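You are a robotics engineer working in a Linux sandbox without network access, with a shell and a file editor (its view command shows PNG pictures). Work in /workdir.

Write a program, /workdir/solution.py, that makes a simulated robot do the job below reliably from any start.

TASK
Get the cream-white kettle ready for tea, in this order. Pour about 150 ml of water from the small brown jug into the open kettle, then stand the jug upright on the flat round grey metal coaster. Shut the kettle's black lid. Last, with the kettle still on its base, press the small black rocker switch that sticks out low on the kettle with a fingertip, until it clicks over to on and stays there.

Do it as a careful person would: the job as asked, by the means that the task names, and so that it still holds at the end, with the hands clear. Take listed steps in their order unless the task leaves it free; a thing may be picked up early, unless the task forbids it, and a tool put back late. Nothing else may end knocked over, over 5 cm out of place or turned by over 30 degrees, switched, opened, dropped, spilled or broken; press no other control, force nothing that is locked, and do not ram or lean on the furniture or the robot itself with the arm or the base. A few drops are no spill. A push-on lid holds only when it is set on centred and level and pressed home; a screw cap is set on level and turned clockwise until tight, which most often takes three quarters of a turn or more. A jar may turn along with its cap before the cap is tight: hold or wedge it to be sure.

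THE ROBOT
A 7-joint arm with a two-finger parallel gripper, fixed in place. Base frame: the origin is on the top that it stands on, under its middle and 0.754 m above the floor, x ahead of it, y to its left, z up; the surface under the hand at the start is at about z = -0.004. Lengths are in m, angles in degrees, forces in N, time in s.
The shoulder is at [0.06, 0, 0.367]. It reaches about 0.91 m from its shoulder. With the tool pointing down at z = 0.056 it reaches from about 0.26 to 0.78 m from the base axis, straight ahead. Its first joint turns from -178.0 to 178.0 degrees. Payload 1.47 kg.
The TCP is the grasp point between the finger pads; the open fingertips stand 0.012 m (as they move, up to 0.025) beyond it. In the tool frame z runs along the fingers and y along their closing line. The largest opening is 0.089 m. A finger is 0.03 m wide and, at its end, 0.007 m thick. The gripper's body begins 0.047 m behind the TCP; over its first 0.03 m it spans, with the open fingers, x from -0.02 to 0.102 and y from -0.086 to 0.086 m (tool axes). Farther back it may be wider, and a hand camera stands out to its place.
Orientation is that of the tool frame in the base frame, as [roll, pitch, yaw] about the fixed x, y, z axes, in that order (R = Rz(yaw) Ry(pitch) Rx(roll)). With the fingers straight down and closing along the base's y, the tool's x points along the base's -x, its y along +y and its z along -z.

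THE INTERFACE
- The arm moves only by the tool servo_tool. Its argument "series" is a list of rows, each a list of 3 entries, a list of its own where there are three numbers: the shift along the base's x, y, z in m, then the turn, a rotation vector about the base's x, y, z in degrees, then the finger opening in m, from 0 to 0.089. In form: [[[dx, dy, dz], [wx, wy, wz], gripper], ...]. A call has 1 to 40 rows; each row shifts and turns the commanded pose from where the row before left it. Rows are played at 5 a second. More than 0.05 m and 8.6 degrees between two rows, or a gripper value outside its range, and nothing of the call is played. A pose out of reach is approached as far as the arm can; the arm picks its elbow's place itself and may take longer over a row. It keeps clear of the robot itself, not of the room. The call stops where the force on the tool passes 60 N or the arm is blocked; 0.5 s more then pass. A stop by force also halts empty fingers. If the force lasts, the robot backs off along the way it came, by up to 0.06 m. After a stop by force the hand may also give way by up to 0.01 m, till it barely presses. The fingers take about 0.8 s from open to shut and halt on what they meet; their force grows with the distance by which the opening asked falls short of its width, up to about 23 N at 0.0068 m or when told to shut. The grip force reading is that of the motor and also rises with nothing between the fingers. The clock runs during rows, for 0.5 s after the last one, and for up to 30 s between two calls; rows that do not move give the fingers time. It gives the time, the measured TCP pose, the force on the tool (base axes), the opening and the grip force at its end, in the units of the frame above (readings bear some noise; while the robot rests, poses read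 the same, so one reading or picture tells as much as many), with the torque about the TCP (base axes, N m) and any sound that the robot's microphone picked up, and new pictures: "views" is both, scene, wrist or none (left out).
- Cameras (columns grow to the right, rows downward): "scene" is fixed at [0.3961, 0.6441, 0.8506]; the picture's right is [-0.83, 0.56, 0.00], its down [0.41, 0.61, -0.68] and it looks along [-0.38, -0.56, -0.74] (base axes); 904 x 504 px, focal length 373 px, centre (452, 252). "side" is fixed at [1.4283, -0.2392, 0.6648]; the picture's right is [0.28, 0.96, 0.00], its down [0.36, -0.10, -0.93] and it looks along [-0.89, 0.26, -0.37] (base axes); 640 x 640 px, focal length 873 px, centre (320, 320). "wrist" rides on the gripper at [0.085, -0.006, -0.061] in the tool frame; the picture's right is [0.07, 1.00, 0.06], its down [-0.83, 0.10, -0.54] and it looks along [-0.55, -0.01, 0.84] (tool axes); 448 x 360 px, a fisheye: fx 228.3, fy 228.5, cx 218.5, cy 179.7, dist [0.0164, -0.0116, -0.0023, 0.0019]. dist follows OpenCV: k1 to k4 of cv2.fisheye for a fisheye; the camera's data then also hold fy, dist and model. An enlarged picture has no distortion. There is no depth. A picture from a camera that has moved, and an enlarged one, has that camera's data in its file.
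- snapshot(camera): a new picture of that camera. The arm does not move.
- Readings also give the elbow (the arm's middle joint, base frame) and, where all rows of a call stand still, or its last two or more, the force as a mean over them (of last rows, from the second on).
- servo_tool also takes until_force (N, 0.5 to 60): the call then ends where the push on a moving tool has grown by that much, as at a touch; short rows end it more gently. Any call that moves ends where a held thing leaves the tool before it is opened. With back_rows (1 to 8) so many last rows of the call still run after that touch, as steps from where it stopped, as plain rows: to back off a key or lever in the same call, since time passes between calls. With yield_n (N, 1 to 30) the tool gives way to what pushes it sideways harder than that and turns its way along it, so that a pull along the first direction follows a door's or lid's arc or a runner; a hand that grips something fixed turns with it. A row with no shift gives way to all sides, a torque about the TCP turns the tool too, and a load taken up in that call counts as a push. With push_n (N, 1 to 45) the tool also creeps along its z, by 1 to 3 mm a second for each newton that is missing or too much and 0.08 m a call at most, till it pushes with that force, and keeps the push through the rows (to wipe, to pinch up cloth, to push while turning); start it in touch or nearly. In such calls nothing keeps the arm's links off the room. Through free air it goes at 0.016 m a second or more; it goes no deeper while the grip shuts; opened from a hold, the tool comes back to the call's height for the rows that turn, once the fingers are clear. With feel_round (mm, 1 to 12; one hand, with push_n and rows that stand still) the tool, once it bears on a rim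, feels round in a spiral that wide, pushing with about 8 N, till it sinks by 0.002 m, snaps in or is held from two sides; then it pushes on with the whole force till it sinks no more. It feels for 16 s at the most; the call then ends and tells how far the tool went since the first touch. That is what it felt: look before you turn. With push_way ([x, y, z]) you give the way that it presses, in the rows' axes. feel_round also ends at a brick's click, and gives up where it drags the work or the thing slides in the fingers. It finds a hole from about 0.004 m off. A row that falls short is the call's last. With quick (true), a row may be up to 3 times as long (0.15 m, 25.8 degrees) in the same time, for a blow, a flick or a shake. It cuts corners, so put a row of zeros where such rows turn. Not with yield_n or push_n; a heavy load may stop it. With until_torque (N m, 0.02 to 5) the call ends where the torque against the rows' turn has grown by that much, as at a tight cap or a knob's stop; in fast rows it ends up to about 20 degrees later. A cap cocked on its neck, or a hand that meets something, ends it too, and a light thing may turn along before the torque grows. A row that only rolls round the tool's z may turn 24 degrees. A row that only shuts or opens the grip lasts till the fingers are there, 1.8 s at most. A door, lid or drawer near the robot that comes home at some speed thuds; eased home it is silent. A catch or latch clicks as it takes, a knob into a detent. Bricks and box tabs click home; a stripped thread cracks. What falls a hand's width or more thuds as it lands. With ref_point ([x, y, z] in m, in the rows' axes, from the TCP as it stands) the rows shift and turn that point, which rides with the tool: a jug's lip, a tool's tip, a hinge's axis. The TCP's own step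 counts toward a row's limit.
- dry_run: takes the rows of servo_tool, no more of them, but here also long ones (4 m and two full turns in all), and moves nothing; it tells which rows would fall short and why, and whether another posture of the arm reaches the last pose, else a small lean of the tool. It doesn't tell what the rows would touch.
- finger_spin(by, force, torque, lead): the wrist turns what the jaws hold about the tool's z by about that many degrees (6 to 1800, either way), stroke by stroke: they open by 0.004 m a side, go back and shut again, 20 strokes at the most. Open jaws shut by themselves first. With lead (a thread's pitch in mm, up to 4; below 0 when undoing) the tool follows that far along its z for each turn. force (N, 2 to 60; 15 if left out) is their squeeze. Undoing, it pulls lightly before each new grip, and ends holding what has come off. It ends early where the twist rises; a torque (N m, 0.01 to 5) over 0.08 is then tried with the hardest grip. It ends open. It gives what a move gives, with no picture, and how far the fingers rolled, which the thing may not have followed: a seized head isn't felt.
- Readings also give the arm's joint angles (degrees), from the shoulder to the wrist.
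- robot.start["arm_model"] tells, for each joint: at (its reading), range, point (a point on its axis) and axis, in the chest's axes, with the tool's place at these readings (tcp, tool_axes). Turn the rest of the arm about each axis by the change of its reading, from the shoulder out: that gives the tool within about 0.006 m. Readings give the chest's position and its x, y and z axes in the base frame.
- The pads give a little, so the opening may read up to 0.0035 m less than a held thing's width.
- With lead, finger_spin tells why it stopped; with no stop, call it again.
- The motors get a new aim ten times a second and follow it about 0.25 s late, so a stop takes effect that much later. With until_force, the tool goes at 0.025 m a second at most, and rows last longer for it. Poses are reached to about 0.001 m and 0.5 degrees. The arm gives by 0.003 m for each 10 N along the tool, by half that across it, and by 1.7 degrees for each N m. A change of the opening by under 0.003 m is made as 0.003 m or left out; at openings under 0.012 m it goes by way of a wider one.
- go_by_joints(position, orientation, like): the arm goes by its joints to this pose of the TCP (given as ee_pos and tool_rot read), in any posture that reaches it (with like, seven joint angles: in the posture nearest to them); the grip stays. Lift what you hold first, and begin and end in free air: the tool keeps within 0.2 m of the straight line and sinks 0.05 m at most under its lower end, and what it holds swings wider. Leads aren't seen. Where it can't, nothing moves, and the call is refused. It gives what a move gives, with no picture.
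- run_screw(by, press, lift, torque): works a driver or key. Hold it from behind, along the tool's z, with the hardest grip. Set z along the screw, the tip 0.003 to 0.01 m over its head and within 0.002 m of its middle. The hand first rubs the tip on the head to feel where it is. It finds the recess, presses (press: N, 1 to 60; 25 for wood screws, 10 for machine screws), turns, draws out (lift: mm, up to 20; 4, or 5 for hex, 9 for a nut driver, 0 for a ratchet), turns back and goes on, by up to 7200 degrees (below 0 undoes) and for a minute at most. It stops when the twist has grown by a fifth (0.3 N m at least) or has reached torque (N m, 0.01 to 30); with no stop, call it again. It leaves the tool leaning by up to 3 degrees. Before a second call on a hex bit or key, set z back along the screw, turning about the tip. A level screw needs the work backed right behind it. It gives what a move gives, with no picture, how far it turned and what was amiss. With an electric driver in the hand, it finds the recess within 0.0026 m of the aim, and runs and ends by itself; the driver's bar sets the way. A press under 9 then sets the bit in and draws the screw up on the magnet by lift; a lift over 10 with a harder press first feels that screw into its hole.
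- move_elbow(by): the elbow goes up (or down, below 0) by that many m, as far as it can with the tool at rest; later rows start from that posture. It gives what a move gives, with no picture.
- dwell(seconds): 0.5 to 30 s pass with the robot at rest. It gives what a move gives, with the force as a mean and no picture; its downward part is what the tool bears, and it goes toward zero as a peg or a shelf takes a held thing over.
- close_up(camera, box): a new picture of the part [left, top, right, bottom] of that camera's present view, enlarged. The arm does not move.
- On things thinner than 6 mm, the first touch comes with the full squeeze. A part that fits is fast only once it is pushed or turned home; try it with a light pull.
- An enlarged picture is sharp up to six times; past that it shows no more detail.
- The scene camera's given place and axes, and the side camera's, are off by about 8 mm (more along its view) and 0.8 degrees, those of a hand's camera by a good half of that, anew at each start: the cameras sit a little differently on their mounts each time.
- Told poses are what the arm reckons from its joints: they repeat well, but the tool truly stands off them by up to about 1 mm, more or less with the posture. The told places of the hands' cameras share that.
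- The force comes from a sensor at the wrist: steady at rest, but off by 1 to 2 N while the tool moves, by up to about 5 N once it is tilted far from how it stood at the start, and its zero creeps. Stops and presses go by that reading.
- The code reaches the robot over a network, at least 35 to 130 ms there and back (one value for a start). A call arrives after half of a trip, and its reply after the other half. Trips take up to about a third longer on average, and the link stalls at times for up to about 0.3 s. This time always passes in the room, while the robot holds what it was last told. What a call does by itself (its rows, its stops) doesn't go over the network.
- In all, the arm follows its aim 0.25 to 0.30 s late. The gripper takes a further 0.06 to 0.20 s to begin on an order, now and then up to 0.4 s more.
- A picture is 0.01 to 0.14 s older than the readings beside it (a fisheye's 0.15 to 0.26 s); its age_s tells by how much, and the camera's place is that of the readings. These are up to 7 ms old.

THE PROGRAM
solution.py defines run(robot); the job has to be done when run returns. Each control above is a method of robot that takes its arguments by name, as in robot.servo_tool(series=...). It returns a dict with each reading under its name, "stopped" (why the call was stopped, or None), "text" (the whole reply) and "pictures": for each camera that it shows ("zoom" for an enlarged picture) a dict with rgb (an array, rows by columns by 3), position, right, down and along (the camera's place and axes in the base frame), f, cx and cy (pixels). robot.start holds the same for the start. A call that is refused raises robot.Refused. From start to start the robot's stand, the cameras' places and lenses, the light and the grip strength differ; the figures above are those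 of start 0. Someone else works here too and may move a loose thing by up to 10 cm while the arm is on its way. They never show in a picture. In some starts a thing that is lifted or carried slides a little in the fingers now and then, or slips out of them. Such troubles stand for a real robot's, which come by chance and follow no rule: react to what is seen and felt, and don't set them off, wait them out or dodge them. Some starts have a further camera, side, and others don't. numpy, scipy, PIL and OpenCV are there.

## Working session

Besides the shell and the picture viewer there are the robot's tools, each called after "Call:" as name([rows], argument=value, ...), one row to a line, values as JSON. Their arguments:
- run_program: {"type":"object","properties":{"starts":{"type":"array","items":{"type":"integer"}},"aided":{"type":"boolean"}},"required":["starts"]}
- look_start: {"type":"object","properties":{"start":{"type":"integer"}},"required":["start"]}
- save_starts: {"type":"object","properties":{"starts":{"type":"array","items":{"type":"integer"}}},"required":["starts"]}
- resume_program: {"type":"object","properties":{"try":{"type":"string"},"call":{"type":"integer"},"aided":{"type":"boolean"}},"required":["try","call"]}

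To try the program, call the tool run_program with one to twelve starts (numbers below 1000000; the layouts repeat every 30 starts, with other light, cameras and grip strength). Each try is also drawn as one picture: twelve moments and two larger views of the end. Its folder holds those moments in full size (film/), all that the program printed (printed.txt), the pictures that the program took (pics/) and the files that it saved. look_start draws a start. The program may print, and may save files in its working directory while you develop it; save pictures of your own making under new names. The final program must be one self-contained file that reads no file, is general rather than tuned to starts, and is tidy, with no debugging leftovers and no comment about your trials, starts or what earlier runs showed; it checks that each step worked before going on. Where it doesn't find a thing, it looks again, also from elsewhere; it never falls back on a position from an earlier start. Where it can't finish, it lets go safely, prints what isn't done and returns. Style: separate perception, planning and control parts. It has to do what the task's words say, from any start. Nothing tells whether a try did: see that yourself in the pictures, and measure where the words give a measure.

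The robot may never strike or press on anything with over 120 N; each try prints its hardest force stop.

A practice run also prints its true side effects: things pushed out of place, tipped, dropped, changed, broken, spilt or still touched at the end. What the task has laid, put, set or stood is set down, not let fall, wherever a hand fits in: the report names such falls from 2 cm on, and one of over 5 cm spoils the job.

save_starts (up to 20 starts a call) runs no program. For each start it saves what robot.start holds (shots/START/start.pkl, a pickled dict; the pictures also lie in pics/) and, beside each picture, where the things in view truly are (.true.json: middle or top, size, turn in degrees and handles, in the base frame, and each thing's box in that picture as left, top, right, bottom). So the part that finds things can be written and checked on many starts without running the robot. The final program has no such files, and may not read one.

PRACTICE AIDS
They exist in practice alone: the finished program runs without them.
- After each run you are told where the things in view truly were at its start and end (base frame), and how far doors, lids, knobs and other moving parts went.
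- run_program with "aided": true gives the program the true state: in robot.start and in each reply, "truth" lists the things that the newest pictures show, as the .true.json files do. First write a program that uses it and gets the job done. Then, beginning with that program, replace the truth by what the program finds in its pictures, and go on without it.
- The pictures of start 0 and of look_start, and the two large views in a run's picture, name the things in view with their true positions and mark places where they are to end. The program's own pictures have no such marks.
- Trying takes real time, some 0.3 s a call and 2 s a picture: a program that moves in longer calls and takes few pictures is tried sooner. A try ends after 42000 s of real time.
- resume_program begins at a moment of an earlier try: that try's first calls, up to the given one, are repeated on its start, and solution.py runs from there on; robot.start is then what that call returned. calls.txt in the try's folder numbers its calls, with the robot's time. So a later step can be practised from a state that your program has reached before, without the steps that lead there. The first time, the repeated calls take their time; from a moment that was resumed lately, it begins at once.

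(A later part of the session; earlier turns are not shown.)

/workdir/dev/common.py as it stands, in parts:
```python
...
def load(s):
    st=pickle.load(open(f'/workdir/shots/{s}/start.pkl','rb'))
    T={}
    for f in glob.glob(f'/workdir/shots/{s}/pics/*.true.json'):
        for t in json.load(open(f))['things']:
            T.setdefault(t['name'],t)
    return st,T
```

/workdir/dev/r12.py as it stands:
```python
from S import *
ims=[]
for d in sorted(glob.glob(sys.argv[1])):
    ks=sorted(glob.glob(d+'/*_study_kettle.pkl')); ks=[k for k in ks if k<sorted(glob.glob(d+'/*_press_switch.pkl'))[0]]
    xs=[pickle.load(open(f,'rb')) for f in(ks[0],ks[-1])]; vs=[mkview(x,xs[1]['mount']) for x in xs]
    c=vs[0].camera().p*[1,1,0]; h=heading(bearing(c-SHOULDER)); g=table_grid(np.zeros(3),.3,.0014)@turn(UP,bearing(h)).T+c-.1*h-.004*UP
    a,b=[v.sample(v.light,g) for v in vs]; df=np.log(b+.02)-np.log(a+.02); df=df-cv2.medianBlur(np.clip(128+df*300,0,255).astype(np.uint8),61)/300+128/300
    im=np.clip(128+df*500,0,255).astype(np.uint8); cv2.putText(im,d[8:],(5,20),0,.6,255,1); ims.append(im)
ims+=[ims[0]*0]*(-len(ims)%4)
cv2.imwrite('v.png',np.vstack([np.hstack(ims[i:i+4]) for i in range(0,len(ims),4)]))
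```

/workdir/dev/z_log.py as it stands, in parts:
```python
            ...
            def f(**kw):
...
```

View /workdir/dev/v.png

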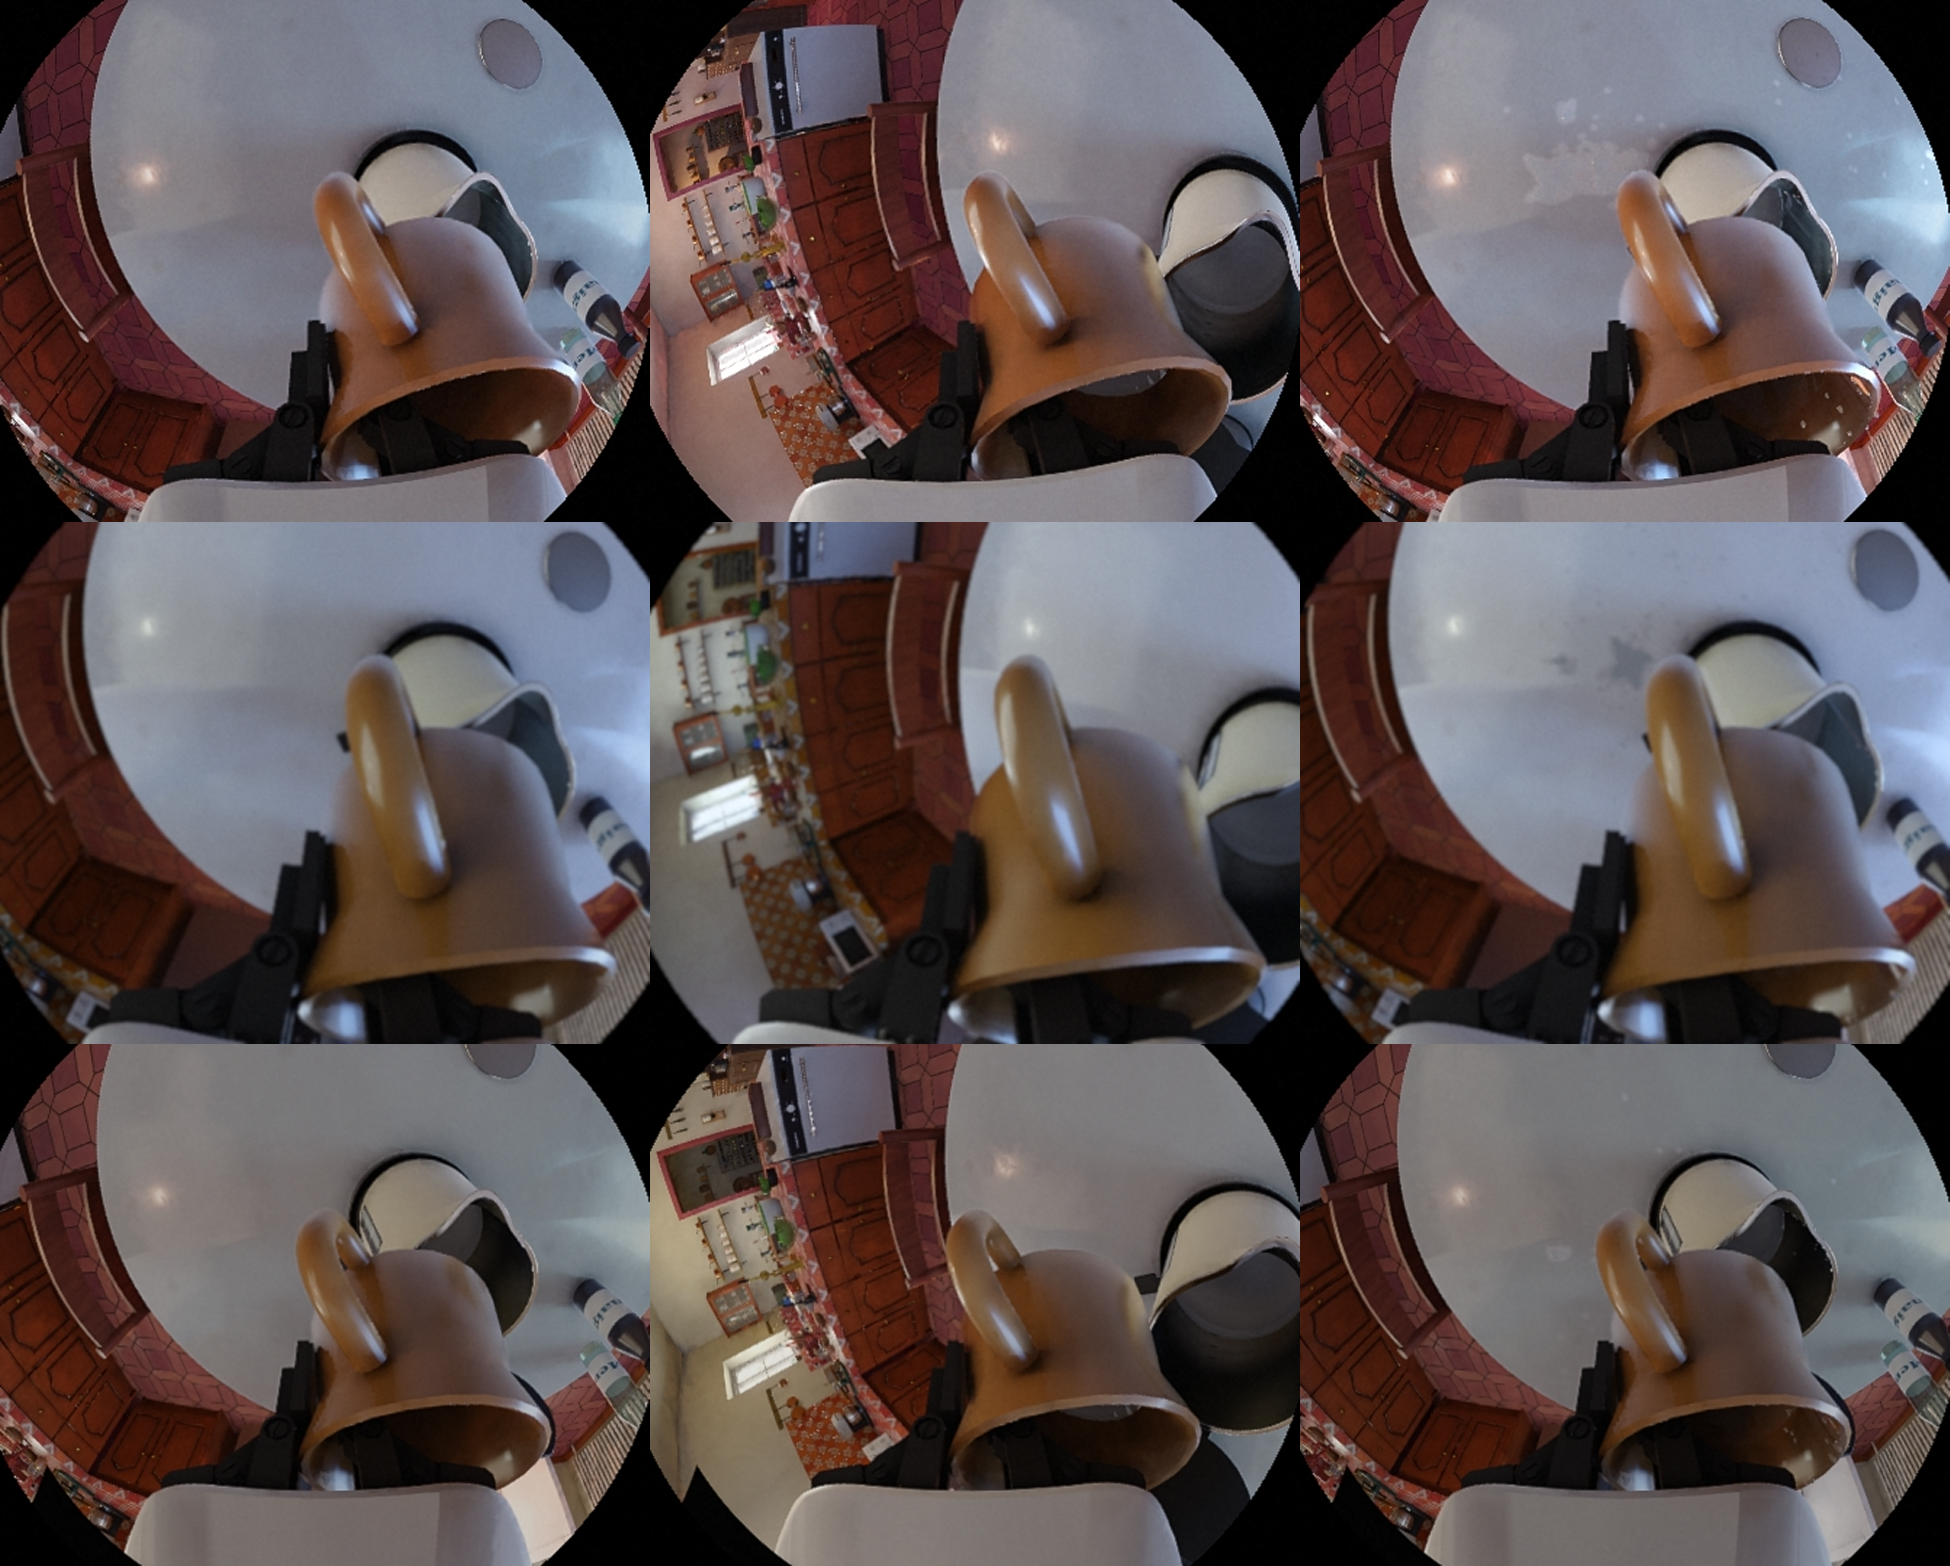

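```bash
cd /workdir/dev; python3 r12.py '../runs/01[23]*'; python3 - <<'E'
import cv2
im=cv2.imread('v.png'); cv2.imwrite('v.png',cv2.resize(im,None,fx=.75,fy=.75,interpolation=cv2.INTER_AREA))
import glob,re
for d in sorted(glob.glob('../runs/01[1234]*')):
    L=open(d+'/dev.txt').read().split('\n')
    ts=[float(l.split()[0]) for l in L if 'servo' in l and int(re.search(r'\[(\d+)s\]',l)[1])>440 and 'servo 27' in l][:1]
    fr=[(f,int(re.search(r'_(\d+)s.png',f)[1])) for f in glob.glob(d+'/film/*s.png')]
    o=[(f[8:],round(t-t0,1)) for f,t in fr for t0 in ts if .5<t-t0<5]
    if o: print(o)
E
```

```text
(no output)
```

View /workdir/dev/v.png

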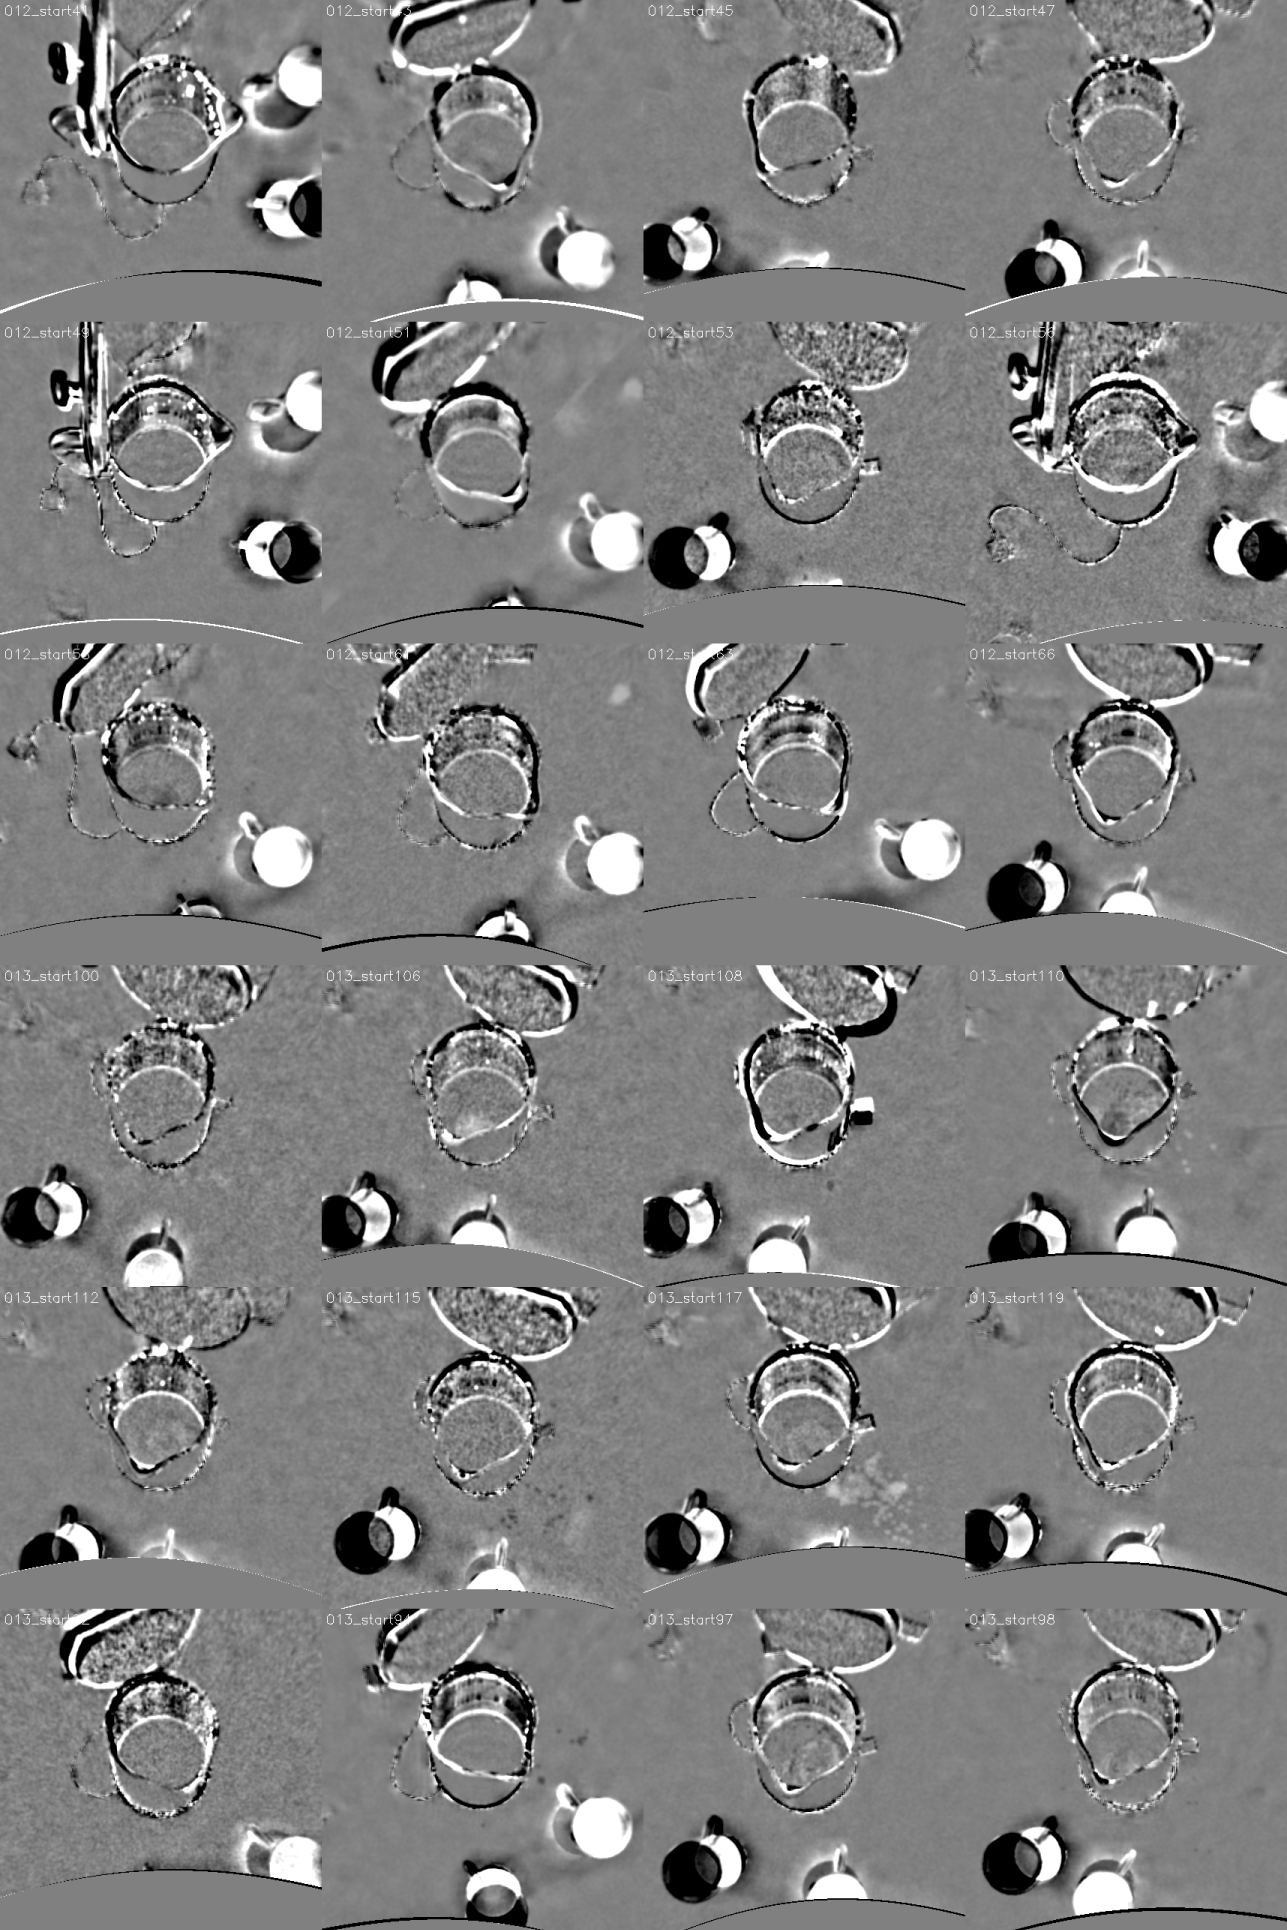

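```bash
cd /workdir; for d in runs/00*; do echo "$d $(ls $d/pics 2>/dev/null | wc -l) $(ls $d | grep -v -E 'pkl|calls|film|pics|printed|solution' | head -8 | tr '\n' ' ')"; done; ls dev | tr '\n' ' '; diff -rq src dev/src_v3
```

```text
runs/003_start12 24 
runs/004_start12 22 
runs/004_start2 22 
runs/004_start5 22 
runs/005_start12 46 
runs/005_start2 46 
runs/006_start12 112 
runs/007_start0 68 log.pk 
runs/007_start1 68 log.pk 
runs/007_start11 68 log.pk 
runs/007_start2 68 log.pk 
runs/007_start26 68 log.pk 
runs/007_start6 68 log.pk 
runs/007_start8 68 log.pk 
runs/007_start9 68 log.pk 
runs/008_start26 0 w.txt 
runs/009_start0 144 dev.txt start.pk 
runs/009_start26 64 dev.txt start.pk 
S.py aid1.py aid2.py base.py common.py e1.py e2.py e3.py e4.py ed.py geo.py h2.py k2.py k3.py m1.py m2.py m3.py m4.py m_scene_0.png m_scene_12.png m_scene_24.png m_side_0.png m_side_15.png m_wrist_0.png m_wrist_12.png m_wrist_24.png mg.py mont.py p1.py p2.py p3.py p4.py p5.py p6.py p7.py p8.py pm.py q1.py q10.py q2.py q3.py q4.py q5.py q6.py q7.py q8.py q9.py r1.py r10.py r11.py r12.py r13.py r2.py r3.pk r3.py r4.py r5.py r6.py r7.py r8.py r9.py sol_aid1.py src_v1 src_v2 src_v3 t1.py t2.py t3.py t4.py t5.py tab.py unused.py v.png wt.py x_grasp.py z_log.py z_log_plain.py Files src/a_head.py and dev/src_v3/a_head.py differ
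Files src/b_perc.py and dev/src_v3/b_perc.py differ
Files src/c_plan.py and dev/src_v3/c_plan.py differ
Files src/d_ctrl.py and dev/src_v3/d_ctrl.py differ
```

```bash
cd /workdir; tail -32 runs/006_start12/solution.py | cut -c1-200; ls runs/006_start12/pics | grep png | tr '\n' ' '; cut -c1-140 runs/006_start12/printed.txt | tail -30; python3 - <<'E'
import pickle,glob,numpy as np
for f in sorted(glob.glob('/workdir/runs/01[234]*/start.pk')):
    s=pickle.load(open(f,'rb')); print(f[14:26],{k:np.round(p['position'],2).tolist() for k,p in s['pictures'].items() if k!='wrist'})
E
```

```text
    t0=0
    for t in [15,30,40,45,50,53,56,59,62,65,68,71,74,77,80,71,62,53,45,30,15,0]:
        follow(a,[pour(x) for x in np.linspace(t0,t,abs(t-t0)+1)[1:]],hold=10); t0=t; rep(t)
    a.move(a.p+F*.2,step=.015)
    a.snap('wrist','c0'); co=things(a.truth)[4]
    d=co+L*.059+UP*.09
    a.move([d[0],d[1],a.p[2]],step=.015); a.snap('wrist','c1')
    a.move(d+UP*.1,step=.015); a.snap('wrist','c2'); co=things(a.truth)[4]; d=co+L*.059+UP*.09
    a.move(d+UP*.02,step=.015); a.snap('wrist','c3')
    a.move(d-UP*.01,step=.002,until_force=4); a.show('down')
    a.move(grip=.07,hold=3); a.move(d+UP*.07); a.snap('wrist','c4')
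    a.move(co+UP*.17-F*.045,pitched(ky+180,70)); a.snap('wrist','top2'); 
    a.move(a.p+UP*.25,grip=0)
    R=frame(-UP,F); H=ko-F*.0615+UP*.215
    def lid(t):
        c,s=np.cos(np.radians(t)),np.sin(np.radians(t))
        return H+(F*c+UP*s)*.108+(UP*c-F*s)*.008-F*.015+UP*.025,R
    a.move(lid(100)[0]+UP*.06,R); a.snap('wrist','lid0'); a.show()
    a.move(lid(100)[0],step=.01,until_force=6)
    t0=100
    for t in (80,70,50,30,15,5):
        follow(a,[lid(x) for x in np.linspace(t0,t,6)[1:]],until_force=12); t0=t; a.snap('wrist',f'lid{t}'); print(t,a.last['contact_force'],a.truth['kettle lid'],a.truth['kettle']['centre'])
    for f in (10,20):
        a.move(a.p-UP*.03,step=.002,until_force=f); a.show('press'); a.snap('wrist','lidp'); print(a.truth['kettle lid']['now'])
    a.move(a.p+UP*.1); a.snap('wrist','lidq'); print(a.truth['kettle lid'])
    sw=np.array(a.truth['kettle switch']['handles'][0]); out=hd(ky-60)
    R=frame(-UP-out*.1,np.cross(out,UP))
    a.move(sw+UP*.33,R); a.snap('wrist','sw0')
    a.move(sw+UP*.06+out*.004,step=.02); a.snap('wrist','sw1'); a.show()
    for i in range(8):
        a.move(sw+UP*(.028-.002*i)+out*.004,step=.002,hold=3,until_force=10); a.snap('wrist','sw2'); print(a.p,a.last['contact_force'],a.truth['kettle switch']['now'],a.truth['kettle']['tilt'])
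    a.move(a.p+UP*.04); a.snap('wrist','sw3'); a.move(a.p+UP*.25)
000_scene.png 000_side.png 000_wrist.png 003_wrist.png 005_wrist.png 007_wrist.png 022_wrist.png 026_wrist.png 030_wrist.png 034_wrist.png 038_wrist.png 042_wrist.png 046_wrist.png 050_wrist.png 054_wrist.png 058_wrist.png 062_wrist.png 066_wrist.png 070_wrist.png 074_wrist.png 078_wrist.png 082_wrist.png 086_wrist.png 090_wrist.png 093_wrist.png 097_wrist.png 101_wrist.png 105_wrist.png 108_wrist.png 111_wrist.png 113_wrist.png 115_wrist.png 117_wrist.png 122_wrist.png 124_wrist.png 127_wrist.png 131_wrist.png 133_wrist.png 135_wrist.png 137_wrist.png 139_wrist.png 141_wrist.png 144_wrist.png 146_wrist.png 148_wrist.png 150_wrist.png 152_wrist.png 155_wrist.png 157_wrist.png 159_wrist.png 161_wrist.png 163_wrist.png 165_wrist.png 167_wrist.png 169_wrist.png 171_wrist.png EXTRA None {'taken': ''} []
-0.0
EXTRA 253.3 {'stopped in row 6': "the force on the tool changed by as much as was asked; the commanded pose now lies on the row's line, as f
STOP stopped in row 6: the force on the tool changed by as much as was asked; the commanded pose now lies on the row's line, as far along as
press t 253.3 [0.3904, 0.0942, 0.26] [179.9, 0.0, -0.1] F [0.3, 0.3, 1.1] T [-0.01, 0.03, -0.01] w 0.0 19.3 q [11.7, -19.5, 4.2, 148.2, 1.6,
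EXTRA None {'taken': ''} []
-0.0
EXTRA None {'taken': ''} []
{'name': 'kettle lid', 'centre': [0.356, 0.093, 0.208], 'handles': [[0.372, 0.094, 0.232]], 'moves': 'turns', 'axis': [-0.01, -1.0, 0.0], 'p
EXTRA None {'taken': ''} []
EXTRA None {'taken': ''} []
 t 260.7 [0.3007, 0.1981, 0.0951] [174.2, -0.1, 30.0] F [0.2, 0.3, 0.2] T [-0.04, 0.04, -0.01] w 0.0 18.6 q [17.0, 5.7, 21.1, 159.1, -25.9, 
EXTRA None {'taken': ''} []
[0.3006 0.1981 0.0628] [0.3, 0.4, 0.4] 0.0 0
EXTRA None {'taken': ''} []
[0.2998 0.1985 0.0617] [0.3, 0.4, 0.2] 0.0 0
EXTRA None {'taken': ''} []
[0.2999 0.1987 0.0586] [0.3, 0.3, 1.9] 0.2 0
EXTRA None {'taken': ''} []
[0.2998 0.1983 0.0581] [-0.3, -0.6, 5.7] 0.8 0
EXTRA None {'taken': ''} []
[0.3005 0.1985 0.0542] [0.3, 0.0, 1.7] 5.5 0
EXTRA 274.0 {'heard': 'click'} ['heard: click']
EXTRA None {'taken': ''} []
[0.2997 0.1987 0.0526] [0.2, 0.3, 0.3] 14.0 0
EXTRA None {'taken': ''} []
[0.3005 0.1983 0.0516] [0.1, 0.3, 0.3] 14.0 0
EXTRA None {'taken': ''} []
[0.3001 0.1985 0.0481] [0.2, 0.4, 0.3] 14.0 0
EXTRA None {'taken': ''} []
012_start41/ {'scene': [0.4, 0.49, 0.7], 'side': [0.71, 0.56, 0.47]}
012_start43/ {'scene': [0.05, -0.5, 0.84], 'side': [0.93, -0.06, 0.62]}
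012_start45/ {'scene': [0.4, 0.5, 0.85], 'side': [0.11, 0.94, 0.54]}
012_start47/ {'scene': [0.06, 0.65, 0.7], 'side': [0.18, 0.94, 0.61]}
012_start49/ {'scene': [0.05, 0.64, 0.85], 'side': [0.87, -1.44, 0.78]}
012_start51/ {'scene': [0.4, 0.64, 0.85], 'side': [0.17, 0.64, 0.5]}
012_start53/ {'scene': [0.4, 0.64, 0.69], 'side': [0.15, 0.86, 0.49]}
012_start56/ {'scene': [0.23, 0.48, 0.69], 'side': [0.03, 1.0, 0.73]}
012_start58/ {'scene': [0.4, 0.49, 0.69], 'side': [1.07, 0.0, 0.48]}
012_start61/ {'scene': [0.4, -0.5, 0.69], 'side': [0.82, -0.13, 0.59]}
012_start63/ {'scene': [0.4, -0.64, 0.85], 'side': [0.88, -0.11, 0.49]}
012_start66/ {'scene': [0.06, 0.65, 0.84], 'side': [0.15, 0.85, 0.52]}
013_start100 {'scene': [0.06, 0.64, 0.85], 'side': [0.15, -0.59, 0.61]}
013_start106 {'scene': [0.23, 0.5, 0.85], 'side': [0.86, 0.7, 0.62]}
013_start108 {'scene': [0.22, 0.49, 0.69], 'side': [0.23, -0.68, 0.55]}
013_start110 {'scene': [0.4, 0.65, 0.85], 'side': [0.61, 1.02, 0.57]}
013_start112 {'scene': [0.05, 0.49, 0.85], 'side': [0.04, 0.87, 0.5]}
013_start115 {'scene': [0.06, 0.64, 0.69], 'side': [0.67, 0.85, 0.57]}
013_start117 {'scene': [0.06, 0.64, 0.69], 'side': [0.13, 1.01, 0.58]}
013_start119 {'scene': [0.4, 0.49, 0.85], 'side': [-0.06, 1.19, 0.64]}
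013_start92/ {'scene': [0.05, -0.5, 0.84], 'side': [-0.53, -0.67, 0.52]}
013_start94/ {'scene': [0.23, 0.49, 0.85], 'side': [-0.01, 0.94, 0.7]}
013_start97/ {'scene': [0.4, 0.5, 0.69], 'side': [1.13, -0.02, 0.56]}
013_start98/ {'scene': [0.23, 0.64, 0.69], 'side': [0.14, -0.67, 0.58]}
014_start100 {'scene': [0.06, 0.64, 0.85], 'side': [0.15, -0.59, 0.61]}
014_start106 {'scene': [0.23, 0.5, 0.85], 'side': [0.86, 0.7, 0.62]}
014_start108 {'scene': [0.22, 0.49, 0.69], 'side': [0.23, -0.68, 0.55]}
014_start110 {'scene': [0.4, 0.65, 0.85], 'side': [0.61, 1.02, 0.57]}
014_start112 {'scene': [0.05, 0.49, 0.85], 'side': [0.04, 0.87, 0.5]}
014_start115 {'scene': [0.06, 0.64, 0.69], 'side': [0.67, 0.85, 0.57]}
014_start117 {'scene': [0.06, 0.64, 0.69], 'side': [0.13, 1.01, 0.58]}
014_start120 {'scene': [0.4, 0.65, 0.85], 'side': [0.04, 0.86, 0.49]}
014_start125 {'scene': [0.4, 0.64, 0.7], 'side': [0.76, 0.79, 0.6]}
014_start129 {'scene': [0.22, 0.5, 0.85], 'side': [0.98, 0.65, 0.53]}
014_start134 {'scene': [0.22, 0.49, 0.69], 'side': [0.19, 0.95, 0.5]}
014_start92/ {'scene': [0.05, -0.5, 0.84], 'side': [-0.53, -0.67, 0.52]}
```

```bash
cd /workdir; ls; ls runs | tail -30; wc -l src/*; cat build.sh
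```

```text
build.sh
dev
pics
runs
shots
solution.py
src
start0
012_start53
012_start56
012_start58
012_start61
012_start63
012_start66
013_start100
013_start106
013_start108
013_start110
013_start112
013_start115
013_start117
013_start119
013_start92
013_start94
013_start97
013_start98
014_start100
014_start106
014_start108
014_start110
014_start112
014_start115
014_start117
014_start120
014_start125
014_start129
014_start134
014_start92
  178 src/a_head.py
  517 src/b_perc.py
  315 src/c_plan.py
  465 src/d_ctrl.py
 1475 total
#!/bin/bash
cd /workdir
if [ "$1" = dev ]; then cat src/[a-e]_*.py dev/z_log.py > solution.py; else cat src/[a-e]_*.py | grep -v 'DBG\[' > solution.py; fi
python3 -c "import ast;ast.parse(open('solution.py').read())"; wc -l solution.py
```

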